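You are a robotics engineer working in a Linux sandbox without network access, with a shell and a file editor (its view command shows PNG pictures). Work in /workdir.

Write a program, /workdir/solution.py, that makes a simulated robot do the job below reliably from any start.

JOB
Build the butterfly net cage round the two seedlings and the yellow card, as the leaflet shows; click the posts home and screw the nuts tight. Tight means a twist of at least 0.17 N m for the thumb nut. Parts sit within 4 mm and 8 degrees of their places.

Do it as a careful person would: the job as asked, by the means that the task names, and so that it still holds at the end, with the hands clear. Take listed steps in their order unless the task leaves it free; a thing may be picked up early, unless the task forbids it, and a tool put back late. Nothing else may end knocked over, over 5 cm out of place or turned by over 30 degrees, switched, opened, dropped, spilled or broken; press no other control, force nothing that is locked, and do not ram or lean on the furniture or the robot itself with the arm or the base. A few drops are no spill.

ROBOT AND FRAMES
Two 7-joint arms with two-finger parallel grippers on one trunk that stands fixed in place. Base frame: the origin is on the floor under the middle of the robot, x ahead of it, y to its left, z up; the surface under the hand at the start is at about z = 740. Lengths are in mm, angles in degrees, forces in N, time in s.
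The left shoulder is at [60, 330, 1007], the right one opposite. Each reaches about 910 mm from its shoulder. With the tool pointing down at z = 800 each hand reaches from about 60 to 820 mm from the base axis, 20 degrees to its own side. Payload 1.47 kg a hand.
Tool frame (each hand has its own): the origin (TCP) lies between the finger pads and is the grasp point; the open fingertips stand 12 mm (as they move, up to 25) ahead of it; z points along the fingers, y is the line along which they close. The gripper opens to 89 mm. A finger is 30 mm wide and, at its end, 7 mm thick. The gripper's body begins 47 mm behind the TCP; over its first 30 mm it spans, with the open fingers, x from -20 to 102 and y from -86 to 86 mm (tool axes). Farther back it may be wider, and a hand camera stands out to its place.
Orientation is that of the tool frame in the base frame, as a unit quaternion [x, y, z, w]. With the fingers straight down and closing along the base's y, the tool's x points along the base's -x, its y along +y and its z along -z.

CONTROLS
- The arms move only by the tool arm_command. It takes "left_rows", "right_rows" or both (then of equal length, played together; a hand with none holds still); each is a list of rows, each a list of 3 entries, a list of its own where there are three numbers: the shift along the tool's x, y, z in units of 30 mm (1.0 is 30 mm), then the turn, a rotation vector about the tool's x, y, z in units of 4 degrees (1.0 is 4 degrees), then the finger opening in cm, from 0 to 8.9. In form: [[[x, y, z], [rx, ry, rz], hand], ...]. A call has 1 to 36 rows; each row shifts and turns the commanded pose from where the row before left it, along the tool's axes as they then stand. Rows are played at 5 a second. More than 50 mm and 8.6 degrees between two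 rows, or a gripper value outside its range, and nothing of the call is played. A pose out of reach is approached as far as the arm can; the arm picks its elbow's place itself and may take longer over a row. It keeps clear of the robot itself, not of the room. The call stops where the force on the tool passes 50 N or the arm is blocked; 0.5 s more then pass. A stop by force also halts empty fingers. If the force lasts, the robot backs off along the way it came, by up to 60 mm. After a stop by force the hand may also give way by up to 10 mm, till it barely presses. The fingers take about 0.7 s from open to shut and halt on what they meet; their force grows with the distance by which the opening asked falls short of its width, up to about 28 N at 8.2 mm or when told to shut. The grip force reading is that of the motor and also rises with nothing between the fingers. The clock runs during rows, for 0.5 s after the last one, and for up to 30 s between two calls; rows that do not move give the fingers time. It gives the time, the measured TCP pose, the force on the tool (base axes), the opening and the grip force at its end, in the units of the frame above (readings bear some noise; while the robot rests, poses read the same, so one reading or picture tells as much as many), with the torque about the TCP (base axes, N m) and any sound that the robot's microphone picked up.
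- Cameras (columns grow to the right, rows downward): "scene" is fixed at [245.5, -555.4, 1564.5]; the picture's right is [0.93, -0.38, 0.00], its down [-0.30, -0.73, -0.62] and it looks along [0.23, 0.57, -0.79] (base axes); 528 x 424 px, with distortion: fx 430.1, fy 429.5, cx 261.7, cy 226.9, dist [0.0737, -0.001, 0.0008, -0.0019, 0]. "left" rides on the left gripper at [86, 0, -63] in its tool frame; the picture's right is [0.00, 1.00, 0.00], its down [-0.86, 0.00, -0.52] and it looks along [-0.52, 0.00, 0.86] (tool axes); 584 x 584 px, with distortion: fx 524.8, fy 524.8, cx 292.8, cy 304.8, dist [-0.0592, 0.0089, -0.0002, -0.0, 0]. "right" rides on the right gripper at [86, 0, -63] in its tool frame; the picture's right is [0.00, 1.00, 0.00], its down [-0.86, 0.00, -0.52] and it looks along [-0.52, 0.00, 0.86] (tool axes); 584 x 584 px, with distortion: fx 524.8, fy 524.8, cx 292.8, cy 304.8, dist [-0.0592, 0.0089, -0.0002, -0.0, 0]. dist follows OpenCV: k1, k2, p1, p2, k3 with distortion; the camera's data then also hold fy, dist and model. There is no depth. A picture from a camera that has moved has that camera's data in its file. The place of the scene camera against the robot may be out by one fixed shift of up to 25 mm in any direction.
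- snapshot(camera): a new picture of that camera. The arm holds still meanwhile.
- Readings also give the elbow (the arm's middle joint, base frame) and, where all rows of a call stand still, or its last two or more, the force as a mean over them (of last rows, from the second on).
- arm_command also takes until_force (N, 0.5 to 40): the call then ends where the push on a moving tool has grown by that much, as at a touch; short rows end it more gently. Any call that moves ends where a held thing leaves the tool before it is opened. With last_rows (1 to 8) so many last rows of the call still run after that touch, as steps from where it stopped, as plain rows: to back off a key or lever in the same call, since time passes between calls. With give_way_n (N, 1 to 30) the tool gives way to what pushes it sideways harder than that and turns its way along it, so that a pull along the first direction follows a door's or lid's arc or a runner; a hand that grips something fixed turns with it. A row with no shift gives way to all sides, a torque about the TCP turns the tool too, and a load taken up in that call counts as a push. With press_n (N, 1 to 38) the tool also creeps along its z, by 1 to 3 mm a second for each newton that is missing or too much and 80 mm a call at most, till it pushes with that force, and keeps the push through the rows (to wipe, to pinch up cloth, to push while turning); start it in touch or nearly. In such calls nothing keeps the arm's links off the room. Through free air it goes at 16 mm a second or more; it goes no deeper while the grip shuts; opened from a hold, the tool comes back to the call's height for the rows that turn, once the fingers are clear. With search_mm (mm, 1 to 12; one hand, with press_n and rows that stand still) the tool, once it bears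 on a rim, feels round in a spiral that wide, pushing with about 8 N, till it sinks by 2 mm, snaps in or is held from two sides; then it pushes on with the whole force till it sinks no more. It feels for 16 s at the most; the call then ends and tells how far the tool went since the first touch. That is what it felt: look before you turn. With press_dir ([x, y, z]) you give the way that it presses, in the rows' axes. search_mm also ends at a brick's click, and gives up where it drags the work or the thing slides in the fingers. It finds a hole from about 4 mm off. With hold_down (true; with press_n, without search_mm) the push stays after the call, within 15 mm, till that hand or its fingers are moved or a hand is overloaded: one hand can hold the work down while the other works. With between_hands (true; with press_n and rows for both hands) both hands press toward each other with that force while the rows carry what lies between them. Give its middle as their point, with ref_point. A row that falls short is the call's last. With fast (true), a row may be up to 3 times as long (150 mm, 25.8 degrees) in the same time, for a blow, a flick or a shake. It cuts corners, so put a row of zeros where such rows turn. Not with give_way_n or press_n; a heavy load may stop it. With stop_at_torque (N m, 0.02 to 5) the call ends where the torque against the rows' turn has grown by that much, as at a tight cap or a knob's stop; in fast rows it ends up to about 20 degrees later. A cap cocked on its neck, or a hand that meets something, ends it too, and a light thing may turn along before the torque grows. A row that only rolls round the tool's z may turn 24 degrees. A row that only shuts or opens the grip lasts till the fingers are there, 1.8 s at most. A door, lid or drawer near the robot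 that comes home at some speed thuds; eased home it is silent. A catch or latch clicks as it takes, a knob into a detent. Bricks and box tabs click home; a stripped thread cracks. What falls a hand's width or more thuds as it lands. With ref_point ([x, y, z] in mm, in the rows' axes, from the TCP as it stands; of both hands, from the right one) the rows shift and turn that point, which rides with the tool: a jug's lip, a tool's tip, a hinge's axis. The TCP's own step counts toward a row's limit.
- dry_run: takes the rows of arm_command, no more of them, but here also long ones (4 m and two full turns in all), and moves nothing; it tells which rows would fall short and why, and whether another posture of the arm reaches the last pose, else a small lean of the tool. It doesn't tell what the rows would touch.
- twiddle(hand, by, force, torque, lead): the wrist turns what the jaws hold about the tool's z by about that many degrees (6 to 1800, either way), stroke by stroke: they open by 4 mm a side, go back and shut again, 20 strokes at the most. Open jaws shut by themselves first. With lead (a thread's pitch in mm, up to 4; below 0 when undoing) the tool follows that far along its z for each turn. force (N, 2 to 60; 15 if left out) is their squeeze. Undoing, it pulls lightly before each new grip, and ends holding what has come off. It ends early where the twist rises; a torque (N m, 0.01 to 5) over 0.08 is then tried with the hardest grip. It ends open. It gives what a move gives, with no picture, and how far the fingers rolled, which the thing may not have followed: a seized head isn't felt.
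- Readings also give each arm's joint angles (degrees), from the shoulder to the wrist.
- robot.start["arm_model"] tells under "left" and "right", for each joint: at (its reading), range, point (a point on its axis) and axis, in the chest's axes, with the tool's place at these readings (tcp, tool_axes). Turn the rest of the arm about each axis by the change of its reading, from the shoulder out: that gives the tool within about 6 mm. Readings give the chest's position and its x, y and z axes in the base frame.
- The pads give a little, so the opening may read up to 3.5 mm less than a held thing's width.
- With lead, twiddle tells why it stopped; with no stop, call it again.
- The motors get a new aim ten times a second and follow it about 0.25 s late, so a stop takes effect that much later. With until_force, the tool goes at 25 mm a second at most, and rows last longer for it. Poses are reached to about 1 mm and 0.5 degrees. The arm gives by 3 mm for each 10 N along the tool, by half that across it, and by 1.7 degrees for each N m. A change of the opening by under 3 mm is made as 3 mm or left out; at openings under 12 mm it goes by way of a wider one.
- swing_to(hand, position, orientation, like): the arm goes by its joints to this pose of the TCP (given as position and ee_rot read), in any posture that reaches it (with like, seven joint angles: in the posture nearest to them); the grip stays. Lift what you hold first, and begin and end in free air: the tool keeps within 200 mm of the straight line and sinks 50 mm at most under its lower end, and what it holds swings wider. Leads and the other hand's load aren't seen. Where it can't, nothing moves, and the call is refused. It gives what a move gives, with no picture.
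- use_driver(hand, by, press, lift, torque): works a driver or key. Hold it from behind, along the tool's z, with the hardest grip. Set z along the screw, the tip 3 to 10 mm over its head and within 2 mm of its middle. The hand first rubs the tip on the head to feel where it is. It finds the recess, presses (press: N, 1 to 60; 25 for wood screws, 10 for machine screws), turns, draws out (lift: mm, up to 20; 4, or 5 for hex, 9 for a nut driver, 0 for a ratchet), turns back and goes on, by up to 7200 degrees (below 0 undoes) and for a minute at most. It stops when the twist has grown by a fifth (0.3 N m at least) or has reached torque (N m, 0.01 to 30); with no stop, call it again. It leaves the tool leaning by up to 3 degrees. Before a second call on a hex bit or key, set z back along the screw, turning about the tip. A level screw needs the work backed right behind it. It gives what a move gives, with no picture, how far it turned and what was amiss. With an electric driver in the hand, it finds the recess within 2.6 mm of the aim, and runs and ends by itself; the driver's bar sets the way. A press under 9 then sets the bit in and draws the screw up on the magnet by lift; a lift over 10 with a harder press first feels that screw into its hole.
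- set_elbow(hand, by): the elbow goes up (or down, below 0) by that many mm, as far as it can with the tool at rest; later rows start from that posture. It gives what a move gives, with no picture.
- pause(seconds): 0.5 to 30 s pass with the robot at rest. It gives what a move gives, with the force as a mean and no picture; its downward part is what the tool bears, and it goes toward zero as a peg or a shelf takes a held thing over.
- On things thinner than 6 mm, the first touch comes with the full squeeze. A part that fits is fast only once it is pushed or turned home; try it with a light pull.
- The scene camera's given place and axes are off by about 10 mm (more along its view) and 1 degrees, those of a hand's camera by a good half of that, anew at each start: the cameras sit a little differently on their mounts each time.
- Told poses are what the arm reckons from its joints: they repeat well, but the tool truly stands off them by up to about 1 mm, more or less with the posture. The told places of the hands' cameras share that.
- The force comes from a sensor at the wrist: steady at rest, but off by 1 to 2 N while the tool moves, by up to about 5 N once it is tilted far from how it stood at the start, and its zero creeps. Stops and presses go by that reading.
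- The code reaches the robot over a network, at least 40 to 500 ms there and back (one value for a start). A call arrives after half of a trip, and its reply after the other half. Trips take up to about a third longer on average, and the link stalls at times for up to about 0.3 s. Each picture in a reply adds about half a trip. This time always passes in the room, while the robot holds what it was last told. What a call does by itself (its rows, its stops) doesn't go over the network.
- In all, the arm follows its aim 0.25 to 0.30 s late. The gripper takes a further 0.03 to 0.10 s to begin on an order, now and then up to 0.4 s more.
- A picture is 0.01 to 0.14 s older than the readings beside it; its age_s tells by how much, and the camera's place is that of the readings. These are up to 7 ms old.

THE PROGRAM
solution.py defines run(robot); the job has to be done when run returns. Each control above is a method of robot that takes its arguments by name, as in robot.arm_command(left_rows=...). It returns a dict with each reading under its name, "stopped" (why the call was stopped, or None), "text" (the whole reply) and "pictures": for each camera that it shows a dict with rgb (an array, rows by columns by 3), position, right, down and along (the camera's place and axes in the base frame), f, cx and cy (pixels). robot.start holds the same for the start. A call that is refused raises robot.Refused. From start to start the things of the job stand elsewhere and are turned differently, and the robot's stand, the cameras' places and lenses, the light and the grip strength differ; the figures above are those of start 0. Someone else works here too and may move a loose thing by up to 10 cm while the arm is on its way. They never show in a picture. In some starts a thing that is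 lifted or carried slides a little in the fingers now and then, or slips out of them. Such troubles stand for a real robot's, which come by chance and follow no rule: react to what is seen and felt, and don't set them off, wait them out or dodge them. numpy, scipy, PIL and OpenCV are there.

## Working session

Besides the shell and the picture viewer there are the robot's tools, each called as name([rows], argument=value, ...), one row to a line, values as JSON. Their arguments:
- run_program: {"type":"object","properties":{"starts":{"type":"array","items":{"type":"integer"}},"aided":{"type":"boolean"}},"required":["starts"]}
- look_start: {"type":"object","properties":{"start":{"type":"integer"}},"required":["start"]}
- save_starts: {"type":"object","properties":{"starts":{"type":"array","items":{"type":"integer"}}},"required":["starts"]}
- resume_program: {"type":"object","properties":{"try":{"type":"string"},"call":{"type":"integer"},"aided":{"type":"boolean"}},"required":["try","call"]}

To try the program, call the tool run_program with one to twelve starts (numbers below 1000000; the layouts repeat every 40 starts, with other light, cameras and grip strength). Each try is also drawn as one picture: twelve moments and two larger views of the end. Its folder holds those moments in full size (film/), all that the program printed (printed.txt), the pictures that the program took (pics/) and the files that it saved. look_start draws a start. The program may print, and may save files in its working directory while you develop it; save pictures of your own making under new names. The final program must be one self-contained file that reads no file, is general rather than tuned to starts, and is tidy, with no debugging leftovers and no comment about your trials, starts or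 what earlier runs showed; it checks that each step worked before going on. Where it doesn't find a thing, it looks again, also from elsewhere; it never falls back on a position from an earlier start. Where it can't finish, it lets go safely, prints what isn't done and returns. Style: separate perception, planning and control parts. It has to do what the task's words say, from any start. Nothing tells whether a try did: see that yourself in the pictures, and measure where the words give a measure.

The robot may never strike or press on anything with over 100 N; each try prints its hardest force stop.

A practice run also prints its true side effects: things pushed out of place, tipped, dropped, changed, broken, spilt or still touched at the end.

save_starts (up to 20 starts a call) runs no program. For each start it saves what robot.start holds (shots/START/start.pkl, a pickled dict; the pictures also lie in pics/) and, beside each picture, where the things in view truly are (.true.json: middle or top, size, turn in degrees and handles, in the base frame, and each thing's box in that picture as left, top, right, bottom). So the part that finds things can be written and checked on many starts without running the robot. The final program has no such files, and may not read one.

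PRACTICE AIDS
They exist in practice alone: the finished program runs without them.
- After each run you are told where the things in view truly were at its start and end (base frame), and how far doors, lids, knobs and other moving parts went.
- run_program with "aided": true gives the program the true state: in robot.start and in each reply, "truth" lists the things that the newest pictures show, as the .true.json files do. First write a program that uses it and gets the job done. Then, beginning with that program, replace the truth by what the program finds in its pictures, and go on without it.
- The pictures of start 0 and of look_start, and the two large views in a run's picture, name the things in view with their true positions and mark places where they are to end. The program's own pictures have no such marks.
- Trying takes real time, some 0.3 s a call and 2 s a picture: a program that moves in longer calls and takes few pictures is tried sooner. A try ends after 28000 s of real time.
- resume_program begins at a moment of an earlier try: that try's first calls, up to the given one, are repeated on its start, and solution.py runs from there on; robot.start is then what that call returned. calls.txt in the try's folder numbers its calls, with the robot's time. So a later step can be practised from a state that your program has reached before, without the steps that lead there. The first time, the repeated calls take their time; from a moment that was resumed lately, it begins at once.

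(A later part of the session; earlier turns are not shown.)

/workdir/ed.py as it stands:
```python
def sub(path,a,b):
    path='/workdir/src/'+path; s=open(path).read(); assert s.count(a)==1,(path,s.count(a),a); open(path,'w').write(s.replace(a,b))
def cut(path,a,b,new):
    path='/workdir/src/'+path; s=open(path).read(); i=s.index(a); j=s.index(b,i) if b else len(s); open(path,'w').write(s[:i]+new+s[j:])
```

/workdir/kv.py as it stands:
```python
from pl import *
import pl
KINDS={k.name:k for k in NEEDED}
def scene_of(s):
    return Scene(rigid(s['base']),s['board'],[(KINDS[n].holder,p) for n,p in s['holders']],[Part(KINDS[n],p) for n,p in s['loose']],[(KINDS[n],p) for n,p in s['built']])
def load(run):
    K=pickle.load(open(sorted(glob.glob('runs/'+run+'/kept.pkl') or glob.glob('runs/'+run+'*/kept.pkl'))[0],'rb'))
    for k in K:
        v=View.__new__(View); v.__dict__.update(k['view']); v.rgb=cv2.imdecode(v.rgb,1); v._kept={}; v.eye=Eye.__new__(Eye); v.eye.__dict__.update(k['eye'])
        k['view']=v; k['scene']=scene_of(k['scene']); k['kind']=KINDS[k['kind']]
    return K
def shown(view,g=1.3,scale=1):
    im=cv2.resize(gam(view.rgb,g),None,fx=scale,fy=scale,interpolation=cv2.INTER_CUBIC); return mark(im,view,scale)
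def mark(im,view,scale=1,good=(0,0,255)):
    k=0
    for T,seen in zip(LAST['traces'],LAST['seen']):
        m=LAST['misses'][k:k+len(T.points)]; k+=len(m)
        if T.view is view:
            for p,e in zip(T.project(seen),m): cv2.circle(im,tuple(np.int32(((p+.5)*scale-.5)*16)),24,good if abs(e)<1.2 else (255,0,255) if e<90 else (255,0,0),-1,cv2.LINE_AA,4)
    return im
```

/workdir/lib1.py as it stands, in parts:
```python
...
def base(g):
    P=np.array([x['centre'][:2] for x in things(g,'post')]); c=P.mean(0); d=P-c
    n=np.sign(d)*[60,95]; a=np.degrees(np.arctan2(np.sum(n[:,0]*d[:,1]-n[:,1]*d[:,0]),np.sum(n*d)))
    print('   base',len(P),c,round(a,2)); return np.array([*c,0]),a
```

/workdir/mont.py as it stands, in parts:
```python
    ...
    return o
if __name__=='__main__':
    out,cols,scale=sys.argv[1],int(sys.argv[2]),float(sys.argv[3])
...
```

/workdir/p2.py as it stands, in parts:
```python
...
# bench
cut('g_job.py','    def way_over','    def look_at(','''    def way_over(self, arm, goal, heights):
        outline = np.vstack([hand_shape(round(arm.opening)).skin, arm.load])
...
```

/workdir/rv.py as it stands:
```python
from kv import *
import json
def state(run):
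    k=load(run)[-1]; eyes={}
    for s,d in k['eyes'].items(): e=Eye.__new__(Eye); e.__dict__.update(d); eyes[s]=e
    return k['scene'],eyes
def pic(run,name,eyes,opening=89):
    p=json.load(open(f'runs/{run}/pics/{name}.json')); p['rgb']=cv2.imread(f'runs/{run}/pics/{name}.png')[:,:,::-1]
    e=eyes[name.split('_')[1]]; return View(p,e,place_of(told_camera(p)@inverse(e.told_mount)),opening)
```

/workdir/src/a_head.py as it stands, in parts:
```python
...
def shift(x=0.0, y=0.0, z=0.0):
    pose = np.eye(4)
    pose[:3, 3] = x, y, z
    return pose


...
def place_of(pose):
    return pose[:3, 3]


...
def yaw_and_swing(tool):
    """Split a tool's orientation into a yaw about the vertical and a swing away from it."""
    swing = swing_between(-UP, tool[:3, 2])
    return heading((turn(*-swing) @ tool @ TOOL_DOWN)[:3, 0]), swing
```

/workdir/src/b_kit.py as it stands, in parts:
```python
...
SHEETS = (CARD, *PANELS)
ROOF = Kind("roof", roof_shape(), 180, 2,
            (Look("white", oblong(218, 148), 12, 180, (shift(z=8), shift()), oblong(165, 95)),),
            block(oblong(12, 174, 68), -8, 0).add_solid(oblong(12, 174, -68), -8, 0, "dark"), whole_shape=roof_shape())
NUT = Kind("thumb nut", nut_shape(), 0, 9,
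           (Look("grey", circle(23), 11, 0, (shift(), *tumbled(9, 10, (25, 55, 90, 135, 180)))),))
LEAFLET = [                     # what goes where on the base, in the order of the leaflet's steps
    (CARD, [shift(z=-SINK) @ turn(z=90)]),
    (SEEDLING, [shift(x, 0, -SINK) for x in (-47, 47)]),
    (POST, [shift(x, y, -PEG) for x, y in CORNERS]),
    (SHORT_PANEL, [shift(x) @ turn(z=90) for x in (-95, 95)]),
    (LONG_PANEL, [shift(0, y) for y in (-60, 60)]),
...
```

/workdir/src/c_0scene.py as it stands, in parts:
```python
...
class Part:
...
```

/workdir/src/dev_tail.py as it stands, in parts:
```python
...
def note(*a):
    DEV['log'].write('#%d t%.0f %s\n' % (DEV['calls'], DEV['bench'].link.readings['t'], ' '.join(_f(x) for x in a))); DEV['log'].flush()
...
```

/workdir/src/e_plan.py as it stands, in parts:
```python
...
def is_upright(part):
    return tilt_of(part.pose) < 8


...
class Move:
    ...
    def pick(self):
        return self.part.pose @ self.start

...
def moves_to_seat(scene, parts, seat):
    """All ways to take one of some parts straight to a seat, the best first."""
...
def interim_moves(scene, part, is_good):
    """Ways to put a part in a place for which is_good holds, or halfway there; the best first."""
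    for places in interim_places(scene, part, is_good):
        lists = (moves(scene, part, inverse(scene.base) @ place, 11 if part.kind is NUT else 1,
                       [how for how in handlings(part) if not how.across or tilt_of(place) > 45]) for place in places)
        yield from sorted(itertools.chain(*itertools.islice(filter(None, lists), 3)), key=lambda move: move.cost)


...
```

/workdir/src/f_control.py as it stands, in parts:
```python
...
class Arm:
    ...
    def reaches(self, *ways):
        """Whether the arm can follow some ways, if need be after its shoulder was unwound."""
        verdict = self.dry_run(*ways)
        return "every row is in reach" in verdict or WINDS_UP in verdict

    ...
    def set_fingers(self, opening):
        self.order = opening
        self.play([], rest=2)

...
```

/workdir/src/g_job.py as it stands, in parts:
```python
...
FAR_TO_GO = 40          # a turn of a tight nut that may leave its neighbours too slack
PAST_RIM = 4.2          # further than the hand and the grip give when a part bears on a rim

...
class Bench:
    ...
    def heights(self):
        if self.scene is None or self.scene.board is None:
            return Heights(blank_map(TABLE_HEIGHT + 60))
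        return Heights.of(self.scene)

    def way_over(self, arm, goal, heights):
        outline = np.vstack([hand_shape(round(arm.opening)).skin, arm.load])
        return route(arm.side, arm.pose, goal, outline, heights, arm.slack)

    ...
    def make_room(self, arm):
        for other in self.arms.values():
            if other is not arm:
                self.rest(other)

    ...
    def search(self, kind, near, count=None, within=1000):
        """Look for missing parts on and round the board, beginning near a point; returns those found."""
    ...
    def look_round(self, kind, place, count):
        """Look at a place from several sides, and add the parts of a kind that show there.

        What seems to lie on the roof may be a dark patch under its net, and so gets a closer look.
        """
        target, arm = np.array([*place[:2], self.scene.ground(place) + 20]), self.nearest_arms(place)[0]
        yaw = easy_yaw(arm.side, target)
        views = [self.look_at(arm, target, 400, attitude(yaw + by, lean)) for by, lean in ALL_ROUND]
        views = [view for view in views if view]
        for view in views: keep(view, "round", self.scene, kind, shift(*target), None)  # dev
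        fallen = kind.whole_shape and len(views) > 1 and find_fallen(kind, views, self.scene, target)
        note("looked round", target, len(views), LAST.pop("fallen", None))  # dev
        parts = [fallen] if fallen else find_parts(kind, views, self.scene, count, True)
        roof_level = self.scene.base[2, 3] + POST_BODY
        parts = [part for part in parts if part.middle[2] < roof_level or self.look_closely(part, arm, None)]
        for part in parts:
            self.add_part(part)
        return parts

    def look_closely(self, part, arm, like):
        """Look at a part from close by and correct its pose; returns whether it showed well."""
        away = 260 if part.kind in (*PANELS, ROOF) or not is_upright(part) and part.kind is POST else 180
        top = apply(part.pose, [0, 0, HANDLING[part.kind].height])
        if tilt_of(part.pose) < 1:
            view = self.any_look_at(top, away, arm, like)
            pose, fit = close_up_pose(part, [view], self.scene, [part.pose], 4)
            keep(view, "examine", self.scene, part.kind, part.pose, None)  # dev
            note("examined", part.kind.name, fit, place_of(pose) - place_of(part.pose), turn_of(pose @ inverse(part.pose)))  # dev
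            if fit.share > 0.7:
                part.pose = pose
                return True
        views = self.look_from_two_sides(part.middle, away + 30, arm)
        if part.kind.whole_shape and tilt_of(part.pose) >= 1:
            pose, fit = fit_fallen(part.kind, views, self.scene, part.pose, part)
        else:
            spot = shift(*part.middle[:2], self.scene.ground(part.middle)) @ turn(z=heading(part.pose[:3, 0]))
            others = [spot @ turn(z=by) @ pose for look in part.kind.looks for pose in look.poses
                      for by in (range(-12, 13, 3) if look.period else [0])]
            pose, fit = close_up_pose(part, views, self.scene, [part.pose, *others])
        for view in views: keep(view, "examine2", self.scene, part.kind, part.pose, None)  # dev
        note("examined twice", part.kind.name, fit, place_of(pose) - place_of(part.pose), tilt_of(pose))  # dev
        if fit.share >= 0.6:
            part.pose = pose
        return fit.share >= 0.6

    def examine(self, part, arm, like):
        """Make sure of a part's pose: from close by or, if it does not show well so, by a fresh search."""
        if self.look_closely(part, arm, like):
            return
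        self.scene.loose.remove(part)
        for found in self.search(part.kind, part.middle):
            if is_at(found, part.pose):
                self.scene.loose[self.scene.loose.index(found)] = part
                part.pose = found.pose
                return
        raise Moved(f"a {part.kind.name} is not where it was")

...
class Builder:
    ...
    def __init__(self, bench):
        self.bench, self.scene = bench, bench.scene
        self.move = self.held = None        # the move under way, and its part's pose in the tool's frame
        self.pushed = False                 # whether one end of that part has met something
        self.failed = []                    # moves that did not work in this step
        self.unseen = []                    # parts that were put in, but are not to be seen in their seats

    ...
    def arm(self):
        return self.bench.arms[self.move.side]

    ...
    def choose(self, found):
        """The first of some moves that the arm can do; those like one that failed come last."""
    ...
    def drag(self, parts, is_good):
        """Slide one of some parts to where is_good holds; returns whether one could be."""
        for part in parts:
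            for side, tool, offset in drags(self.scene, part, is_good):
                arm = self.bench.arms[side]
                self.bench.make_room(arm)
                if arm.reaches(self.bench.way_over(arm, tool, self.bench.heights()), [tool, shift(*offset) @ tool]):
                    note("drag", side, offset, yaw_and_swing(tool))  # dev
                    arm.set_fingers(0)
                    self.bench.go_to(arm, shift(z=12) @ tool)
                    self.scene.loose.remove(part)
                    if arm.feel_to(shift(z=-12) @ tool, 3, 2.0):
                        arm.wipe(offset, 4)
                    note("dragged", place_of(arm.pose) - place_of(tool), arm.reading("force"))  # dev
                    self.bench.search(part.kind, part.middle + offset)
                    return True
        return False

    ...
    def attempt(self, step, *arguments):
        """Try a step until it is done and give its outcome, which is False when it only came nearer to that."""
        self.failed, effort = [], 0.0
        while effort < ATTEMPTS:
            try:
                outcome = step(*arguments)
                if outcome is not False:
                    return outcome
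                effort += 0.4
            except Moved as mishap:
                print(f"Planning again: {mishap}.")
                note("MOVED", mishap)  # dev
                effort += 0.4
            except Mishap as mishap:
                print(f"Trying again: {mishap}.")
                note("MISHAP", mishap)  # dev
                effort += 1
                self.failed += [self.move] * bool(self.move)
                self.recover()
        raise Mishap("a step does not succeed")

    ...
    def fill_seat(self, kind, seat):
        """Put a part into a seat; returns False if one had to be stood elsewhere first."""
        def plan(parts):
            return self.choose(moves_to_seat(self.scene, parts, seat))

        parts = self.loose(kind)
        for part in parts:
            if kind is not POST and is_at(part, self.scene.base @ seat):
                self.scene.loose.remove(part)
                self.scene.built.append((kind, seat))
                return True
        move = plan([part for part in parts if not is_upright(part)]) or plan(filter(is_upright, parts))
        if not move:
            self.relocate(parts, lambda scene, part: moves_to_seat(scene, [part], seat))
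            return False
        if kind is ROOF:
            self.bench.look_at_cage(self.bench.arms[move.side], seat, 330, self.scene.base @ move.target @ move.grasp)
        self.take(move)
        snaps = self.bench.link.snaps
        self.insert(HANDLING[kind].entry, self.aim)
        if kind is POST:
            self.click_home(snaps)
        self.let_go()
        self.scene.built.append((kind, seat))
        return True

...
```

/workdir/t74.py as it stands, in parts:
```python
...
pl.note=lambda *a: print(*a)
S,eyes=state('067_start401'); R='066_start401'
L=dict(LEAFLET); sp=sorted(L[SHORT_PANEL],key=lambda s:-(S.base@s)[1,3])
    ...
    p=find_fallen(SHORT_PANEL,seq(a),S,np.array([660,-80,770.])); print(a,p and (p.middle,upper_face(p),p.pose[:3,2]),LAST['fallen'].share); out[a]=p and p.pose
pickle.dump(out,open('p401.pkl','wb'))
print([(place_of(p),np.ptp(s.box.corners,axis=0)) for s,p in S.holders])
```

```bash
cd /workdir && grep -h "examined twice thumb" runs/0[456]*/log.txt | awk '{print substr($7,2)}' | sort -n | awk '{a[NR]=$1} END{print NR,a[1],a[2],a[3],a[5],a[int(NR/10)],a[int(NR/2)]}'; cat > t75.py <<'E'
from rv import *
import kv,pl,time
from multiprocessing import Pool
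S,eyes=state('067_start401')
L=dict(LEAFLET); sp=sorted(L[SHORT_PANEL],key=lambda s:-(S.base@s)[1,3])
S.loose=[p for p in S.loose if p.kind in (LONG_PANEL,ROOF)]; S.built=[(k,s) for k,ss in LEAFLET[:3] for s in ss]+[(SHORT_PANEL,sp[0])]
P=pickle.load(open('p401.pkl','rb')); seat=sp[1]
def show(m): return '%.1f %s %s z%s y%s h%.0f off%s d%s sc%s w%s'%(m.cost,m.side,place_of(m.pick).round(),m.pick[:3,2],m.pick[:3,1],m.how.height,m.how.offsets[0],m.how.depth,m.how.scoop,m.how.wide)
def f(a):
    pose=a[1]; part=Part(SHORT_PANEL,pose); sc=replace(S,loose=S.loose+[part])
    ms=moves_to_seat(sc,[part],seat); im=list(itertools.islice(interim_moves(sc,part,lambda s,p:moves_to_seat(s,[p],seat)),2))
    return '%s direct %d %s\n     interim %s'%(a[0],len(ms),[show(m) for m in ms[:1]],[show(m) for m in im[:1]])
if __name__=='__main__':
    jobs=[(k,P[k]) for k in ('510','544','615','710')]+[(str(o),shift(*o)@P['510']) for o in ((-15,0),(-25,0),(-35,0),(-20,20),(0,25),(0,35),(0,-25),(0,-35),(-20,-20))]
    t=time.time()
    for r in Pool(4).map(f,jobs): print(r)
    print(time.time()-t)
E
nproc; python3 t75.py
```

```text
61 0.00 0.01 0.01 0.03 0.11 0.88
2
510 direct 1 ['12.4 right [646. -52. 788.] z[ 0.5   0.5  -0.71] y[0.5  0.5  0.71] h59 off54.0 d18 sc45 w33']
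     interim ['9.4 right [646. -52. 788.] z[ 0.5   0.5  -0.71] y[0.5  0.5  0.71] h59 off54.0 d18 sc45 w33']
544 direct 0 []
     interim []
615 direct 7 ['7.0 right [649. -24. 787.] z[ 0.49  0.49 -0.72] y[0.51 0.51 0.69] h71 off54.0 d18 sc45 w33']
     interim ['5.9 right [649. -24. 787.] z[ 0.49  0.49 -0.72] y[0.51 0.51 0.69] h71 off54.0 d18 sc45 w33']
710 direct 0 []
     interim []
(-15, 0) direct 48 ['4.4 left [ 592. -108.  788.] z[ 0.7   0.   -0.71] y[-0.71  0.   -0.7 ] h99 off0.0 d18 sc45 w33']
     interim ['3.6 right [ 592. -108.  788.] z[ 0.7   0.   -0.71] y[ 0.71 -0.    0.7 ] h99 off0.0 d18 sc45 w33']
(-25, 0) direct 53 ['4.0 left [ 582. -109.  787.] z[ 0.66 -0.24 -0.71] y[-0.67  0.25 -0.7 ] h99 off0.0 d18 sc45 w33']
     interim ['3.6 right [ 582. -108.  788.] z[ 0.7   0.   -0.71] y[ 0.71 -0.    0.7 ] h99 off0.0 d18 sc45 w33']
(-35, 0) direct 58 ['4.5 left [ 572. -109.  787.] z[ 0.66 -0.24 -0.71] y[-0.67  0.25 -0.7 ] h99 off0.0 d18 sc45 w33']
     interim ['4.1 left [ 572. -135.  787.] z[ 0.66 -0.24 -0.71] y[-0.67  0.25 -0.7 ] h99 off0.0 d18 sc45 w33']
(-20, 20) direct 54 ['4.0 left [587. -89. 787.] z[ 0.66 -0.24 -0.71] y[-0.67  0.25 -0.7 ] h99 off0.0 d18 sc45 w33']
     interim ['3.6 right [587. -88. 788.] z[ 0.7   0.   -0.71] y[ 0.71 -0.    0.7 ] h99 off0.0 d18 sc45 w33']
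(0, 25) direct 3 ['8.9 left [602. -30. 790.] z[ 0.66 -0.24 -0.71] y[-0.67  0.25 -0.7 ] h99 off0.0 d13 sc45 w28']
     interim ['7.4 right [646. -27. 788.] z[ 0.5   0.5  -0.71] y[0.5  0.5  0.71] h59 off54.0 d18 sc45 w33']
(0, 35) direct 17 ['5.0 left [607. -21. 788.] z[ 0.7   0.   -0.71] y[-0.71  0.   -0.7 ] h99 off0.0 d18 sc45 w33']
     interim ['4.4 left [607. -21. 788.] z[ 0.7   0.   -0.71] y[-0.71  0.   -0.7 ] h99 off0.0 d18 sc45 w33']
(0, -25) direct 18 ['5.9 left [ 607. -186.  787.] z[ 0.66 -0.24 -0.71] y[-0.67  0.25 -0.7 ] h99 off0.0 d18 sc45 w33']
     interim ['5.3 left [ 607. -186.  787.] z[ 0.66 -0.24 -0.71] y[-0.67  0.25 -0.7 ] h99 off0.0 d18 sc45 w33']
(0, -35) direct 16 ['5.4 left [ 607. -196.  787.] z[ 0.66 -0.24 -0.71] y[-0.67  0.25 -0.7 ] h99 off0.0 d18 sc45 w33']
     interim ['4.8 left [ 607. -196.  787.] z[ 0.66 -0.24 -0.71] y[-0.67  0.25 -0.7 ] h99 off0.0 d18 sc45 w33']
(-20, -20) direct 53 ['4.0 left [ 587. -129.  787.] z[ 0.66 -0.24 -0.71] y[-0.67  0.25 -0.7 ] h99 off0.0 d18 sc45 w33']
     interim ['3.7 right [ 587. -128.  788.] z[ 0.7   0.   -0.71] y[ 0.71 -0.    0.7 ] h99 off0.0 d18 sc45 w33']
70.13260269165039
```

```bash
cd /workdir && for f in runs/*/log.txt; do grep -A3 -E "take (short panel|long panel|yellow card).*\] [0-9.]+ [0-9.]+ [0-9]+ " $f | grep -E "take|gripped|MISHAP|MOVED|scooped" | cut -c1-150 | sed "s|^|${f:5:13} |"; done | head -90; grep -h "examined twice thumb" runs/0[456]*/log.txt | awk '{print substr($7,2)}' | head -3;  grep -h "examined twice thumb" runs/0[456]*/log.txt | sed 's/.*nut \[//' | cut -c1-4 | sort -n | tr '\n' ' '
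```

```text
051_start252/ #136 t207 take yellow card right 4.50 [ 538.9 -296.3  776.6] -113.89 [ 64.2 -27.1   0. ] 78.00 13 0 3 0.01
051_start252/ #158 t246 gripped 2.80 [-0.6 -0.1 -0.3] [-0.5 -0.1 -0.1] [ -32.   33.   11.  127.   81.   66. -157.]
051_start253/ #187 t345 take yellow card left 5.20 [470.3  -8.2 784.8] 89.19 [ -2.5 -45.3   0. ] 78.00 13 45 3 0.00
051_start253/ #214 t404 gripped 11.20 [-1.8  0.2  7.6] [ 0.4 -0.9  4. ] [  12.   27.   38.  129. -108.   44.   46.]
051_start253/ #214 t404 MISHAP the yellow card is not in the fingers
051_start253/ #218 t414 take yellow card right 9.60 [469.7 -18.  784.7] -90.71 [ -3.1 -45.5   0. ] 78.00 13 45 3 0.00
051_start253/ #228 t436 MOVED a yellow card has to be taken in another way
051_start253/ #652 t1165 take long panel left 6.30 [ 489.1 -232.4  786.2] 105.03 [ 10.9 -43.2   0. ] 99.00 18 45 4 0.00
051_start253/ #675 t1211 gripped 15.20 [0.6 1.2 7.6] [ 1.8 -1.   6.1] [ 92.  65. -45.  75.  -7.  43.   2.]
051_start253/ #675 t1211 MISHAP the long panel is not in the fingers
051_start253/ #681 t1230 take long panel right 6.30 [ 489.3 -232.1  787.2] 104.99 [ 10.5 -43.    0. ] 99.00 18 45 4 0.00
051_start253/ #713 t1288 take long panel left 8.20 [ 496.9 -231.5  788.3] 62.98 [-20.5 -40.4   0. ] 99.00 13 45 4 0.00
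051_start253/ #735 t1331 gripped 14.00 [ 0.1 -1.3  3.3] [ 0.9 -1.4  1.5] [ 71.  48. -25.  93. -70.   5.  12.]
051_start253/ #735 t1331 MISHAP the long panel is not in the fingers
051_start253/ #740 t1344 take long panel left 8.20 [ 496.9 -231.2  789.7] 62.85 [-20.6 -40.3   0. ] 99.00 13 45 4 0.00
051_start253/ #752 t1367 MOVED a long panel has to be taken in another way
051_start253/ #753 t1367 take long panel left 11.70 [ 501.8 -234.8  789.7] 62.77 [-20.6 -40.1   0. ] 99.00 13 45 4 0.00
051_start253/ #772 t1405 gripped 13.60 [-1.   0.3  3.9] [-0.1 -0.3  1.8] [ 84.  54. -39.  99. -20.  -4. -27.]
051_start253/ #772 t1405 MISHAP the long panel is not in the fingers
051_start253/ #778 t1420 take long panel left 11.70 [ 501.8 -234.9  789.6] 62.73 [-20.5 -40.1   0. ] 99.00 13 45 4 0.00
051_start253/ #790 t1445 MOVED a long panel has to be taken in another way
051_start254/ #854 t1568 take long panel left 11.20 [611.5 209.3 783.4] -110.41 [-21.8 -42.3   0. ] 99.00 18 30 4 0.00
051_start254/ #875 t1601 gripped 7.60 [-0.7  0.8  4.5] [2.  0.9 3.6] [ -4.  28.   7. 121.  97.  36. -38.]
051_start255/ #168 t304 take yellow card left 8.30 [444.5 224.2 783.9] 159.93 [-42.3  15.4   0. ] 78.00 13 45 3 0.00
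051_start255/ #191 t343 gripped 12.80 [-0.9 -0.1  5.9] [ 1.1 -0.1  2.3] [-24.  20.  20. 133.  58.  48. -52.]
051_start255/ #191 t343 MISHAP the yellow card is not in the fingers
051_start255/ #195 t352 take yellow card left 9.20 [483.3 225.3 784.4] 179.46 [-45.1  -1.5   0. ] 78.00 13 45 3 0.00
051_start255/ #219 t394 gripped 13.10 [-0.8  0.4  5.9] [ 1.3 -0.6  2.5] [-40.  32.  39. 122.  28.  54. -45.]
051_start255/ #219 t394 MISHAP the yellow card is not in the fingers
051_start255/ #917 t1548 take long panel right 2.80 [ 574.8 -349.2  839.1] 95.33 [ 0.5 -5.8  0. ] 99.00 26 30 4 0.00
051_start255/ #936 t1590 gripped 4.00 [-4.6 -0.2  6.5] [-0.8  0.2  3.5] [  0.  14.   2. 123.  -0.  38.  87.]
051_start255/ #1031 t1755 take long panel right 2.70 [ 587.9 -343.5  834.1] 109.44 [  6.8 -18.7   0. ] 99.00 26 45 4 0.00
051_start255/ #1052 t1798 gripped 3.50 [-3.2 -2.7  4.9] [-0.1 -2.3  3.6] [  2.  13.  -4. 131.  24.  19.  46.]
051_start255/ #1347 t2273 take long panel right 5.90 [ 494.8 -291.4  788.1] -71.51 [ 25.9 -38.7   0. ] 99.00 18 45 4 0.00
051_start255/ #1365 t2309 gripped 16.00 [-2.9 -2.   9. ] [ 0.4 -0.2  4.8] [ -77.   45.   66.  161.    0.  -30. -138.]
051_start255/ #1365 t2309 MISHAP the long panel is not in the fingers
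051_start255/ #1371 t2326 take long panel right 6.00 [ 494.7 -290.9  787.5] 108.68 [ 25.5 -38.3   0. ] 99.00 18 45 4 0.00
051_start255/ #1393 t2369 gripped 20.80 [-0.3 -0.6 -1. ] [-0.2  0.   0.4] [-21.  10.  22. 147. 128.  25. -52.]
051_start255/ #1397 t2378 take long panel right 6.90 [ 496.  -285.8  787.8] 127.30 [ 38.2 -31.4   0. ] 99.00 18 45 4 0.00
051_start255/ #1432 t2439 take long panel right 5.80 [ 491.8 -289.4  788.2] -73.25 [ 24.6 -39.2   0. ] 99.00 18 45 4 0.00
051_start255/ #1451 t2480 gripped 13.60 [-0.8 -0.7  5.9] [ 0.5 -0.1  2.8] [ -67.   36.   50.  161.  -24.  -35. -113.]
051_start255/ #1451 t2480 MISHAP the long panel is not in the fingers
051_start256/ #197 t370 take yellow card left 8.30 [544.3 174.4 784. ] 179.97 [-45.   0.   0.] 78.00 13 45 3 0.00
051_start256/ #223 t410 gripped 12.10 [-0.5  1.4  5.3] [0.7 0.  2.1] [-30.  32.  35. 121.  49.  39. -41.]
051_start256/ #223 t410 MISHAP the yellow card is not in the fingers
051_start256/ #227 t419 take yellow card left 9.30 [552.6 175.5 785.3] -161.03 [-43.1 -18.    0. ] 78.00 13 45 3 0.00
051_start256/ #247 t452 gripped 11.50 [1.1 1.2 5.2] [ 1.4 -0.4  3.8] [-53.  46.  62. 131.  32.   9. -20.]
051_start256/ #247 t452 MISHAP the yellow card is not in the fingers
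051_start256/ #1219 t1816 take long panel right 3.40 [ 425.8 -241.2  783.4] 179.74 [60.2 -0.3  0. ] 99.00 18 30 4 0.00
051_start256/ #1239 t1856 gripped 11.20 [-0.7 -0.4  5. ] [-0.9  0.5  1. ] [ 13.  25. -29. 137.  72.  78. -72.]
051_start256/ #1239 t1856 MISHAP the long panel is not in the fingers
051_start256/ #1243 t1864 take long panel right 3.90 [ 425.6 -235.7  786.4] 179.70 [45.1 -0.1  0. ] 99.00 18 45 4 0.00
051_start256/ #1275 t1908 take long panel right 3.40 [ 426.1 -235.2  783.4] -178.39 [59.8  0.9 -0. ] 99.00 18 30 4 0.00
051_start256/ #1302 t1962 gripped 10.80 [-0.9  0.3  5.4] [ 0.6 -0.6  1.8] [  5.  23. -20. 137.  69.  74. -70.]
051_start256/ #1302 t1962 MISHAP the long panel is not in the fingers
051_start257/ #677 t1074 take long panel right 4.10 [ 488.3 -219.8  786.5] -179.17 [45.3 -0.6  0. ] 99.00 26 30 4 0.00
051_start257/ #699 t1110 gripped 13.30 [-2.  -2.1  7.1] [ 0.8 -0.2  3.3] [  6.  20. -10. 131.  65.  58. -56.]
051_start257/ #699 t1110 MISHAP the long panel is not in the fingers
051_start257/ #703 t1118 take long panel right 4.50 [ 488.  -213.5  788. ] -179.34 [30.4 -0.7  0. ] 99.00 26 45 4 0.00
051_start257/ #725 t1155 gripped 21.60 [-2.6 -2.6  7.9] [ 1.3 -0.5  4.5] [ -9.  14.  14. 136.  49.  38. -37.]
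051_start257/ #725 t1155 MISHAP the long panel is not in the fingers
051_start257/ #729 t1163 take long panel right 4.00 [ 480.7 -236.3  790.1] 164.09 [ 57.  -23.9   0. ] 99.00 13 15 4 0.00
051_start257/ #757 t1206 gripped 6.40 [-1.2  0.1  1.7] [0.9 1.1 1.4] [-39.  22.  28. 141.  84.  52. -75.]
051_start258/ #183 t363 take yellow card left 6.30 [544.5 273.3 784. ] 179.77 [-45.    0.2   0. ] 78.00 13 45 3 0.00
051_start258/ #207 t410 gripped 12.70 [-0.2 -0.7  5.3] [ 0.1 -0.1  2.8] [-43.  37.  37. 116.  33.  48. -37.]
051_start258/ #207 t410 MISHAP the yellow card is not in the fingers
051_start258/ #211 t420 take yellow card left 7.80 [564.1 273.  784.6] -161.27 [-42.2 -16.    0. ] 78.00 13 45 3 0.00
051_start258/ #230 t457 gripped 13.60 [0.  0.2 6. ] [1.4 0.9 2.8] [-65.  46.  60. 129.  19.  22. -16.]
051_start258/ #230 t457 MISHAP the yellow card is not in the fingers
051_start258/ #827 t1580 take long panel left 4.60 [598.8  -6.3 788.5] 107.82 [ 19.3 -55.3   0. ] 99.00 13 15 4 0.00
051_start258/ #847 t1625 gripped 7.60 [-0.4  1.1  2.9] [0.8 1.4 0.5] [ 65.  44. -25. 104. -78.  38.  44.]
051_start259/ #570 t812 take short panel right 4.50 [ 629.4 -134.1  794.2] -135.48 [34.3 11.9 -0. ] 99.00 26 45 4 0.00
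051_start259/ #588 t842 MISHAP the hand met something on its way to a part
051_start259/ #591 t849 take short panel right 8.30 [ 632.4 -170.3  797.2] -117.51 [22.8 22.  -0. ] 99.00 13 45 4 0.00
051_start259/ #627 t918 take short panel left 10.50 [ 572.7 -185.2  784.8] 36.50 [-36.8 -34.7   0. ] 59.00 13 45 4 0.00
051_start259/ #637 t936 MOVED a short panel has to be taken in another way
052_start253/ #258 t492 take yellow card left 13.30 [638.   54.6 784.7] -177.01 [-45.1  -1.1   0. ] 78.00 13 45 3 0.00
052_start253/ #274 t528 MISHAP the hand met something on its way to a part
052_start253/ #278 t542 take yellow card right 11.00 [667.7  25.  785.2] -142.94 [-36.2 -28.6   0. ] 74.00 13 45 3 0.00
052_start253/ #299 t581 MISHAP the hand met something on its way to a part
052_start255/ #174 t306 take yellow card left 8.30 [444.1 224.3 784. ] 159.95 [-42.3  15.4   0. ] 78.00 13 45 3 0.00
052_start255/ #184 t323 MOVED a yellow card has to be taken in another way
052_start255/ #247 t429 take yellow card left 7.20 [485.8 225.7 785.2] 178.69 [-45.8  -1.9   0. ] 78.00 13 45 3 0.00
052_start255/ #257 t453 MOVED a yellow card has to be taken in another way
052_start255/ #287 t496 take yellow card left 12.50 [511.5 225.4 784.8] 158.89 [-42.7  13.9   0. ] 78.00 13 45 3 0.00
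052_start255/ #307 t537 gripped 12.80 [-1.8  2.7  5.2] [0.3 0.1 1.8] [-54.  32.  52. 132.  36.  36. -38.]
052_start255/ #308 t540 scooped 50.30 2.90
052_start256/ #173 t302 take yellow card left 8.30 [514.1 174.2 783.9] 179.97 [-45.   0.   0.] 78.00 13 45 3 0.00
052_start256/ #200 t342 gripped 12.40 [0.3 0.6 6. ] [ 1.2 -0.2  2.5] [ -3.  22.   6. 128.  66.  48. -53.]
052_start256/ #201 t345 scooped 49.55 2.90
0.89
0.82
0.01
0.00 0.01 0.01 0.03 0.03 0.11 0.16 0.17 0.25 0.46 0.48 0.49 0.76 0.77 0.79 0.79 0.79 0.82 0.84 0.84 0.84 0.85 0.85 0.85 0.86 0.86 0.86 0.87 0.87 0.88 0.88 0.88 0.89 0.89 0.89 0.89 0.90 0.90 0.91 0.91 0.91 0.92 0.92 0.92 0.92 0.93 0.93 0.93 0.93 0.94 0.94 0.96 0.96 0.97 0.97 0.97 0.97 0.98 0.98 0.99 1.00 
```

```bash
cd /workdir && for f in runs/05[2-9]*/log.txt runs/06*/log.txt; do awk -v f=${f:5:13} '/ take /{if(t)print f,t,"->",r; t="";r=""; if($0~/take (short panel|long panel|yellow card).*\] [0-9.]+ [0-9.]+ [0-9]+ /){t=$4" "$6" cost="$7" h="$(NF-4)" d="$(NF-3)" sc="$(NF-2)" w="$(NF-1)}} t&&/MISHAP|MOVED|scooped| held | seated | drag /{r=r" | "$3" "$4" "$5" "$6} END{if(t)print f,t,"->",r}' $f; done | cut -c1-210
```

```text
052_start253/ yellow left cost=13.30 h=78.00 d=13 sc=45 w=3 ->  | MISHAP the hand met
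052_start253/ yellow right cost=11.00 h=74.00 d=13 sc=45 w=3 ->  | MISHAP the hand met
052_start255/ yellow left cost=8.30 h=78.00 d=13 sc=45 w=3 ->  | MOVED a yellow card | drag left [-25. 0. | drag left [25. 0.
052_start255/ yellow left cost=7.20 h=78.00 d=13 sc=45 w=3 ->  | MOVED a yellow card | drag left [25. 0.
052_start255/ yellow left cost=12.50 h=78.00 d=13 sc=45 w=3 ->  | scooped 50.30 2.90  | held [1.00 0.80/12] [ | seated yellow card [1.00
052_start256/ yellow left cost=8.30 h=78.00 d=13 sc=45 w=3 ->  | scooped 49.55 2.90  | held [0.95 0.78/17] [ | seated yellow card [0.90
053_start291/ short right cost=2.70 h=99.00 d=26 sc=0 w=4 ->  | held [0.89 0.79/23] [ | held [0.92 0.80/24] [-0.4 | held [0.89 0.79/23] [-1.5 | MISHAP the short panel | held [0.74 0.65/19] [-0.3
053_start291/ short left cost=2.20 h=99.00 d=26 sc=30 w=4 ->  | scooped -1.31 16.70  | MISHAP the short panel
053_start291/ short right cost=2.40 h=99.00 d=26 sc=0 w=4 ->  | MOVED a short panel
053_start291/ short left cost=2.20 h=99.00 d=26 sc=0 w=4 ->  | held [0.97 0.85/29] [ | held [0.96 0.81/25] [ | held [0.86 0.78/24] [ | MISHAP the short panel | held [0.92 0.80/22] [
```

```bash
cd /workdir && python3 - <<'E'
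from ed import sub
sub('g_job.py','''        """Look at a part from close by and correct its pose; returns whether it showed well."""
''','''        """Look at a part from close by and correct its pose; returns the share of its edges that showed."""
''')
sub('g_job.py','''                part.pose = pose
                return True
''','''                part.pose = pose
                return fit.share
''')
sub('g_job.py','''        return fit.share >= 0.6
''','''        return fit.share
''')
sub('g_job.py','''        if self.look_closely(part, arm, like):
            return
''','''        if self.look_closely(part, arm, like) >= 0.6:
            return
''')
sub('g_job.py','''or self.look_closely(part, arm, None)]''','''or self.look_closely(part, arm, None) > 0.68]''')
sub('g_job.py','''PAST_RIM = 4.2 ''','''AWKWARD = 6.5           # the cost of a move that leaves the fingers hardly any room
PAST_RIM = 4.2 ''')
sub('g_job.py','''        self.unseen = []                    # parts''','''        self.dragged = []                   # the places and offsets of the drags in this step
        self.unseen = []                    # parts''')
sub('g_job.py','''                arm = self.bench.arms[side]
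                self.bench.make_room(arm)
                if arm.reaches(self.bench.way_over(arm, tool, self.bench.heights()), [tool, shift(*offset) @ tool]):
                    note("drag", side, offset, yaw_and_swing(tool))  # dev
''','''                arm, drag = self.bench.arms[side], np.concatenate([part.middle, offset])
                if any(np.linalg.norm(drag - other) < 12 for other in self.dragged):
                    continue
                self.bench.make_room(arm)
                if arm.reaches(self.bench.way_over(arm, tool, self.bench.heights()), [tool, shift(*offset) @ tool]):
                    note("drag", side, offset, yaw_and_swing(tool))  # dev
                    self.dragged.append(drag)
''')
sub('g_job.py','''        self.failed, effort = [], 0.0
''','''        self.failed, self.dragged, effort = [], [], 0.0
''')
sub('g_job.py','''        """Put a part into a seat; returns False if one had to be stood elsewhere first."""
        def plan(parts):
            return self.choose(moves_to_seat(self.scene, parts, seat))
''','''        """Put a part into a seat; returns False if one had to be brought elsewhere first."""
        def plan(parts):
            return self.choose(moves_to_seat(self.scene, parts, seat))

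        def is_handy(scene, part):
            return any(move.cost < AWKWARD - 1 for move in moves_to_seat(scene, [part], seat))
''')
sub('g_job.py','''        move = plan([part for part in parts if not is_upright(part)]) or plan(filter(is_upright, parts))
        if not move:
''','''        fallen = [part for part in parts if not is_upright(part)]
        move = plan(fallen) or plan(filter(is_upright, parts))
        is_awkward = not move or move.part in fallen and move.cost > AWKWARD
        if kind in SHEETS and is_awkward and len(self.dragged) < 2 and self.drag(fallen, is_handy):
            return False
        if not move:
''')
E
cat > x_r401.py <<'E'

def body(bench, builder):
    S = bench.scene; L = dict(LEAFLET)
    sp = sorted(L[SHORT_PANEL], key=lambda s: -(S.base @ s)[1, 3])
    nuts = [Part(NUT, shift(x, y, z)) for x, y, z in ((515, 443, 749.8), (507, 49, 749.8), (594, 498, 749.8), (456, 188, 739.8))]
    S.loose = [p for p in S.loose if p.kind in (LONG_PANEL, ROOF)] + nuts
    S.built = [(k, s) for k, ss in LEAFLET[:3] for s in ss] + [(SHORT_PANEL, sp[0])]
    bench.arms['right'].set_fingers(18)
    bench.search(SHORT_PANEL, np.array([665, -100, 800.]))
    builder.attempt(builder.complete_seat, SHORT_PANEL, sp[1])
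    print("seated", builder.unseen)
E
python3 mkres.py 067_start401 999 x_r401.py
```

```text
2687 lines
state 85 thumb nut
```

resume_program(try="066_start401", call=458, aided=true)

```text
start 401: the program ran to its end; ended at 1740 s after 604 calls; force stops 1, the hardest at 50 N; side effects: none; picture: runs/068_start401/film.png
truly, at the start (base frame, mm): yellow pest card middle [639.0, -235.0, 789.0], turned -90.0 degrees; cauliflower seedling middle [589.0, 320.0, 794.0], turned -90.0 degrees; cauliflower seedling middle [589.0, 410.0, 794.0], turned -50.0 degrees; long net panel middle [779.0, -140.0, 799.0], turned -90.0 degrees; long net panel middle [724.0, -140.0, 799.0], turned -90.0 degrees; short net panel middle [669.0, -105.0, 799.0], turned -90.0 degrees; short net panel middle [614.0, -105.0, 799.0], turned -90.0 degrees; net roof middle [729.0, 405.0, 771.0], turned -90.0 degrees; corner post middle [529.0, -40.0, 814.0], turned -90.0 degrees; corner post middle [529.0, -105.0, 814.0], turned -90.0 degrees; corner post middle [529.0, -170.0, 814.0], turned -90.0 degrees; corner post middle [529.0, -235.0, 814.0], turned -90.0 degrees; thumb nut middle [513.0, 444.0, 757.0], turned -8.0 degrees; thumb nut middle [459.0, 513.0, 750.0], turned 51.0 degrees; thumb nut middle [592.0, 499.0, 757.0], turned 8.0 degrees; thumb nut middle [456.0, 188.0, 747.0], turned -133.0 degrees
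truly, at the end (base frame, mm): yellow pest card middle [661.0, 111.0, 794.0], turned 179.0 degrees; cauliflower seedling middle [664.0, 161.0, 799.0], turned -31.0 degrees; cauliflower seedling middle [659.0, 67.0, 799.0], turned -155.0 degrees; long net panel middle [775.0, -155.0, 799.0], turned -90.0 degrees; long net panel middle [720.0, -155.0, 799.0], turned -90.0 degrees; short net panel middle [650.0, -49.0, 769.0], turned -3.0 degrees; short net panel middle [663.0, 209.0, 817.0], turned -1.0 degrees; net roof middle [729.0, 390.0, 771.0], turned -90.0 degrees; corner post middle [599.0, 21.0, 820.0], turned 179.0 degrees; corner post middle [723.0, 208.0, 820.0], turned -1.0 degrees; corner post middle [719.0, 18.0, 820.0], turned -2.0 degrees; corner post middle [603.0, 211.0, 819.0], turned -1.0 degrees; thumb nut middle [513.0, 430.0, 757.0], turned -8.0 degrees; thumb nut middle [502.0, 37.0, 757.0], turned 12.0 degrees; thumb nut middle [593.0, 485.0, 757.0], turned 8.0 degrees; thumb nut middle [453.0, 187.0, 747.0], turned -137.0 degrees
Trying again: the left arm did not get there: stopped in row 15 (left hand): the held thing left the tool; the commanded pose is now the measured one.
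Trying again: the short panel does not go in.
Putting it back failed: the short panel is not in the fingers.
Trying again: the hand met something on its way to a part.
Trying again: the hand met something on its way to a part.
Trying again: the short panel does not go in.
Putting it back failed: the short panel is not in the fingers.
Traceback (most recent call last):
  File "solution.py", line 2673, in run
    try: body(*restore(robot))
         ~~~~^^^^^^^^^^^^^^^^^
  File "solution.py", line 2686, in body
    builder.attempt(builder.complete_seat, SHORT_PANEL, sp[1])
    ~~~~~~~~~~~~~~~^^^^^^^^^^^^^^^^^^^^^^^^^^^^^^^^^^^^^^^^^^^
  File "solution.py", line 2490, in attempt
    raise Mishap("a step does not succeed")
<run_path>.Mishap: a step does not succeed
```

```bash
cd /workdir; cut -c1-190 runs/068_start401/log.txt; ls runs/068_start401/pics | grep png | tr '\n' ' '
```

```text
#22 t698 looked round [ 665.  -100.   769.8] 4 [0.88 0.82/480]
#22 t698 found short panel [ 652.2 -107.3  774.2] 90
#23 t698 drag right [-9.6 23.1  0. ] -114.40 [ 0. -0.  0.]
#29 t724 dragged [-7.7 21.8 -1.6] [ 0.4 -0.9  4.1]
#51 t753 looked round [642.6 -84.3 769.8] 4 [0.88 0.84/480]
#51 t753 found short panel [644.8 -86.1 773.7] 90
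#53 t770 swung right [-18.6 -33.7  -1.1 117.1  -0.6  96.7   0.5]
#54 t770 take short panel left 5.70 [593.4 -59.9 788.5] 90.23 [ -0.5 -44.6   0. ] 99.00 13 45 4 0.00
#64 t786 examined twice short panel [0.80 0.76/218] [ 0.4 -0.3  0.7] 90.53
#81 t814 gripped 12.20 [-0.7  0.7  4.9] [ 1.7 -0.4  4.1] [ 71.  45. -38. 104. -64.   8.  22.]
#82 t818 scooped 61.88 3.80
#85 t823    reply arm_command thud stopped in row 15 (left hand): the held thing left the tool; the commanded pose is now the measured one
#85 t823 short left [ 44.4  22.5 -12.3  86.6  -7.7  54.5  -2.4] [ 182.2  226.  1257.8] [ 638.5   35.4 1017.2] 48.10
#85 t823 MISHAP the left arm did not get there: stopped in row 15 (left hand): the held thing left the tool; the commanded pose is now the measured one
#107 t855 looked round [675.8 -25.  769.8] 4 [0.98 0.95/540]
#107 t855 found short panel [650.2 -37.9 773.2] 87
#109 t868 swung right [-18.8 -33.6  -1.  116.9  -0.5  96.8   0.3]
#110 t868 drag left [ -9.6 -23.1   0. ] 103.06 [ 0. -0.  0.]
#116 t914 dragged [ -8.4 -23.7  -0.8] [-0.2  2.1  5. ]
#137 t945 looked round [640.6 -61.  769.8] 4 [0.86 0.81/469]
#137 t945 found short panel [633.2 -49.2 773.3] 88
#139 t961 drag left [-17.7 -17.7   0. ] 101.51 [ 0. -0.  0.]
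#145 t976 dragged [-15.4 -16.9  -0.5] [2.6 2.2 5.1]
#167 t1010 looked round [615.5 -66.9 769.8] 4 [0.85 0.71/446]
#167 t1010 found short panel [633.1 -52.7 773.7] 88
#169 t1041 drag left [-15.3 -37.    0. ] 101.27 [ 0. -0.  0.]
#175 t1056 dragged [-13.5 -36.1  -0.8] [1.8 1.5 4.4]
#198 t1089 looked round [617.8 -89.6 769.8] 4 [0.88 0.80/479]
#198 t1089 found short panel [633.  -82.1 773.6] 89
#199 t1089 take short panel right 5.60 [ 582.1 -128.2  787.8] 159.84 [ 41.3 -15.1   0. ] 99.00 18 45 4 0.00
#209 t1113 examined twice short panel [0.69 0.61/181] [-0.1 -0.1 -0.1] 89.24
#221 t1136 gripped 17.60 [-1.7 -0.3  5.5] [1.9 0.1 3.8] [-28.  35.  45. 122.  62.  17. -32.]
#222 t1140 scooped 81.35 3.80
#227 t1146 held [0.93 0.73/54] [-2.2  0.1 -0.8] [-0.   0.9  0.1] 3.80
#227 t1146 cage [0.87 0.79/214] [ -5.  -13.8  -0.5] -1.15
#230 t1153 poked 94.74 0 0
#231 t1157 lowered 38.34 [-0.9  0.5 -0.1] [-0.2  0.1 38.3]
#232 t1159 pressed 38.14 [-0.6  0.7  2. ]
#233 t1160 lowered 38.14 [-1.2  0.1  0. ] [-0.2  0.2 38.1]
#234 t1162 pressed 38.14 [-0.4  0.7  2.1]
#235 t1163 lowered 38.14 [-1.4  0.2  0.1] [-0.5  0.1 38.1]
#236 t1165 pressed 38.14 [-1.5 -0.5  2.7]
#241 t1169 held [0.98 0.89/57] [-2.9  0.  -1.3] [-0.   1.4  0. ] 3.80
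#241 t1169 cage [0.94 0.87/217] [-0.  -0.   0.1] -0.06
#254 t1187 poked 87.82 0 0
#255 t1191 lowered 38.12 [-0.9  0.3 -0.3] [-0.1  0.2 38.1]
#256 t1192 pressed 37.92 [-2.1 -0.7  3.5]
#257 t1194 lowered 38.02 [-1.3 -0.2  0.1] [-0.1  0.4 38. ]
#258 t1195 pressed 38.02 [-1.2 -0.8  2.4]
#259 t1196 lowered 38.02 [-1.1  0.   0.2] [-0.1  0.5 38. ]
#260 t1198 pressed 37.92 [-1.2 -0.6  2.3]
#265 t1202 held [0.98 0.89/57] [-3.7  0.  -1.8] [-0.   1.9  0. ] 3.80
#265 t1202 cage [0.93 0.86/219] [0.3 0.1 0.1] -0.02
#273 t1215 poked 88.41 0 0
#274 t1219 lowered 37.81 [-1.6 -0.2  0. ] [ 0.1 -0.1 37.8]
#275 t1220 pressed 37.71 [-1.5 -0.7  2.6]
#276 t1222 lowered 37.81 [-1.  -0.4  0.3] [-0.2  0.1 37.8]
#277 t1224 pressed 37.71 [-1.5 -0.8  2.5]
#278 t1225 lowered 37.71 [-1.5 -0.6  0.3] [-0.1  0.1 37.7]
#279 t1226 pressed 37.61 [-1.5 -0.7  2.5]
#279 t1226 MISHAP the short panel does not go in
#284 t1232 held [0.91 0.70/51] [-3.9  0.1 -2. ] [-0.   2.   0.1] 3.80
#291 t1243 poked 31.19 0 0
#298 t1250 poked 41.99 2.50 0
#304 t1258 poked 37.29 -2.50 0
#311 t1266 poked 30.69 0 1.50
#318 t1277 poked 9.89 0 -1.50
#319 t1278 lowered 10.09 [-1.7 -0.3  1.5] [ 0.8 -1.9 10.1]
#320 t1280 pressed 8.89 [-1.6 -0.6  2. ]
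#321 t1281 lowered 9.39 [-1.6 -0.3  1.5] [-0.  -1.6  9.4]
#322 t1283 pressed 9.79 [-1.3  0.   1.9]
#323 t1284 lowered 9.69 [-1.7 -0.1  1.1] [ 0.4 -1.6  9.7]
#324 t1286 pressed 8.79 [-1.5 -0.5  1.7]
#325 t1289 pressed 7.09 [-1.3  0.   4.9]
#325 t1289 PUT BACK FAILED the short panel is not in the fingers
#347 t1315 looked round [623.3 -57.8 769.8] 4 [0.88 0.78/481]
#347 t1315 found short panel [638.8 -72.  773.7] 89
#349 t1327 swung right [-18.6 -33.7  -1.1 117.   -0.6  96.7   0.3]
#350 t1327 take short panel right 5.70 [ 586.  -117.2  787.5] 179.16 [43.8 -0.9  0. ] 99.00 18 45 4 0.00
#360 t1347 examined twice short panel [0.69 0.58/182] [ 0.1 -0.3 -0.7] 88.73
#368 t1363 MISHAP the hand met something on its way to a part
#371 t1371 take short panel right 6.50 [ 586.  -123.2  783.9] 178.92 [58.7 -0.9  0. ] 99.00 18 30 4 0.00
#374 t1380 UNWIND right [-124.  -54.  114.   63.   45.   84.   33.] 0
#376 t1389 unwound [ 1.  5. 22. 89. -2. 86.  2.]
#385 t1404 examined twice short panel [0.68 0.59/180] [-0.1 -0.1  0.4] 88.83
#396 t1424 MISHAP the hand met something on its way to a part
#399 t1432 take short panel right 6.80 [ 588.  -118.3  787.5] 139.30 [ 32.9 -29.4   0. ] 99.00 18 45 4 0.00
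#402 t1442 UNWIND right [-125.  -52.  119.   64.   41.   82.   34.] 0
#404 t1451 unwound [ 3.  5. 19. 89. -2. 86.  2.]
#413 t1467 examined twice short panel [0.68 0.60/180] [ 5.5  4.6 -0.5] 88.54
#425 t1490 gripped 14.10 [-5.  -0.8  7.2] [0.8 2.2 6.2] [-37.  45.  59. 127.  40.  -0. -12.]
#426 t1494 scooped 78.05 3.80
#431 t1499 held [0.85 0.48/49] [-1.  -0.1 -1.1] [ 0.  -0.1  0.1] 3.80
#431 t1499 cage [0.95 0.90/210] [2.4 0.1 0.1] 0.20
#444 t1516 poked 107.16 0 0
#451 t1525 poked 105.86 2.50 0
#458 t1534 poked 106.86 -2.50 0
#465 t1543 poked 106.86 0 1.50
#472 t1551 poked 106.66 0 -1.50
#475 t1557 poked 92.36 5 0
#476 t1559 lowered 69.36 [-1.7 -0.4 -0.4] [-5.1 -0.1 69.4]
#477 t1561 pressed 69.16 [-0.9 -0.1  2.2]
#478 t1562 lowered 68.66 [-1.4 -0.9 -0.1] [-5.3  0.3 68.7]
#479 t1564 pressed 68.76 [-1.6 -0.4  2. ]
#480 t1565 lowered 67.76 [-1.2 -0.5 -0.4] [-5.9  0.3 67.8]
#481 t1567 pressed 68.16 [0.1 0.6 1.9]
#486 t1571 held [0.80 0.32/46] [-2.2 -0.1 -0.4] [-0.   0.5  0.1] 3.80
#486 t1571 cage [0.93 0.87/213] [ 0.8 -1.  -0.1] 0.31
#493 t1581 poked 107.16 0 0
#500 t1590 poked 102.96 2.50 0
#507 t1599 poked 108.56 -2.50 0
#511 t1604 poked 108.06 0 1.50
#515 t1610 poked 108.16 0 -1.50
#518 t1615 poked 89.16 5 0
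#519 t1617 lowered 85.26 [-0.7  0.1 -1. ] [-6.6  1.6 85.3]
#520 t1618 pressed 79.36 [-1.7 -0.6 -0.6]
#521 t1620 lowered 65.36 [-0.6 -0.1 -0.3] [-6.   1.7 65.4]
#522 t1622 pressed 65.26 [-1.5 -0.7  2.2]
#523 t1624 lowered 64.36 [-1.1 -0.4 -1.2] [-5.8  1.5 64.4]
#524 t1625 pressed 64.16 [-1.9 -1.1  2.8]
#529 t1629 held [0.85 0.48/49] [-2.8 -0.1 -0.1] [0.  0.8 0.1] 3.80
#529 t1629 cage [0.94 0.89/215] [-0.4  0.1 -0.1] -0.12
#536 t1640 poked 106.33 0 0
#543 t1649 poked 93.63 2.50 0
#544 t1651 lowered 90.43 [-0.7  0.  -1.2] [-3.3  0.5 90.4]
#545 t1652 pressed 86.03 [-1.  -0.5 -0.8]
#546 t1655 lowered 59.33 [-0.1 -0.6 -1.4] [-3.9  0.6 59.3]
#547 t1657 pressed 57.63 [-2.6 -0.1  2.9]
#548 t1659 lowered 35.63 [-0.9 -0.5  0.9] [-4.  -0.3 35.6]
#549 t1661 pressed 35.63 [-1.5 -1.   2.8]
#549 t1661 MISHAP the short panel does not go in
#554 t1666 held [0.86 0.11/41] [-2.7 -0.1 -0.3] [-0.   0.6 -0.1] 3.80
#562 t1678 poked 40.49 0 0
#569 t1686 poked 33.39 2.50 0
#576 t1696 poked 18.59 -2.50 0
#577 t1698 lowered 3.39 [-1.1 -0.4  2.6] [ 1.8 -0.3  3.4]
#578 t1701 pressed 2.39 [-0.8 -0.8  5.5]
#578 t1701 PUT BACK FAILED the short panel is not in the fingers
#601 t1730 looked round [637.1 -40.9 769.8] 4 [0.87 0.86/443]
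#601 t1730 found short panel [650.1 -48.9 769.4] 70
#602 t1740 Traceback (most recent call last):
  File "solution.py", line 2673, in run
    try: body(*restore(robot))
         ~~~~^^^^^^^^^^^^^^^^^
  File "solution.py", line 2686, in body
    builder.attempt(builder.complete_seat, SHORT_PANEL, sp[1])
    ~~~~~~~~~~~~~~~^^^^^^^^^^^^^^^^^^^^^^^^^^^^^^^^^^^^^^^^^^^
  File "solution.py", line 2490, in attempt
    raise Mishap("a step does not succeed")
<run_path>.Mishap: a step does not succeed

1007_right.png 1051_right.png 1077_right.png 1109_right.png 1114_right.png 1119_right.png 1124_right.png 506_left.png 507_right.png 514_right.png 519_right.png 524_right.png 529_right.png 544_right.png 549_right.png 554_right.png 560_right.png 568_left.png 573_left.png 602_right.png 608_right.png 613_right.png 618_right.png 634_right.png 639_right.png 644_right.png 649_right.png 665_right.png 670_right.png 675_right.png 680_right.png 697_right.png 702_right.png 707_right.png 712_right.png 719_right.png 724_right.png 742_right.png 757_right.png 781_right.png 801_right.png 850_right.png 855_right.png 860_right.png 865_right.png 873_right.png 878_right.png 899_right.png 904_right.png 928_right.png 933_right.png 952_right.png 
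```

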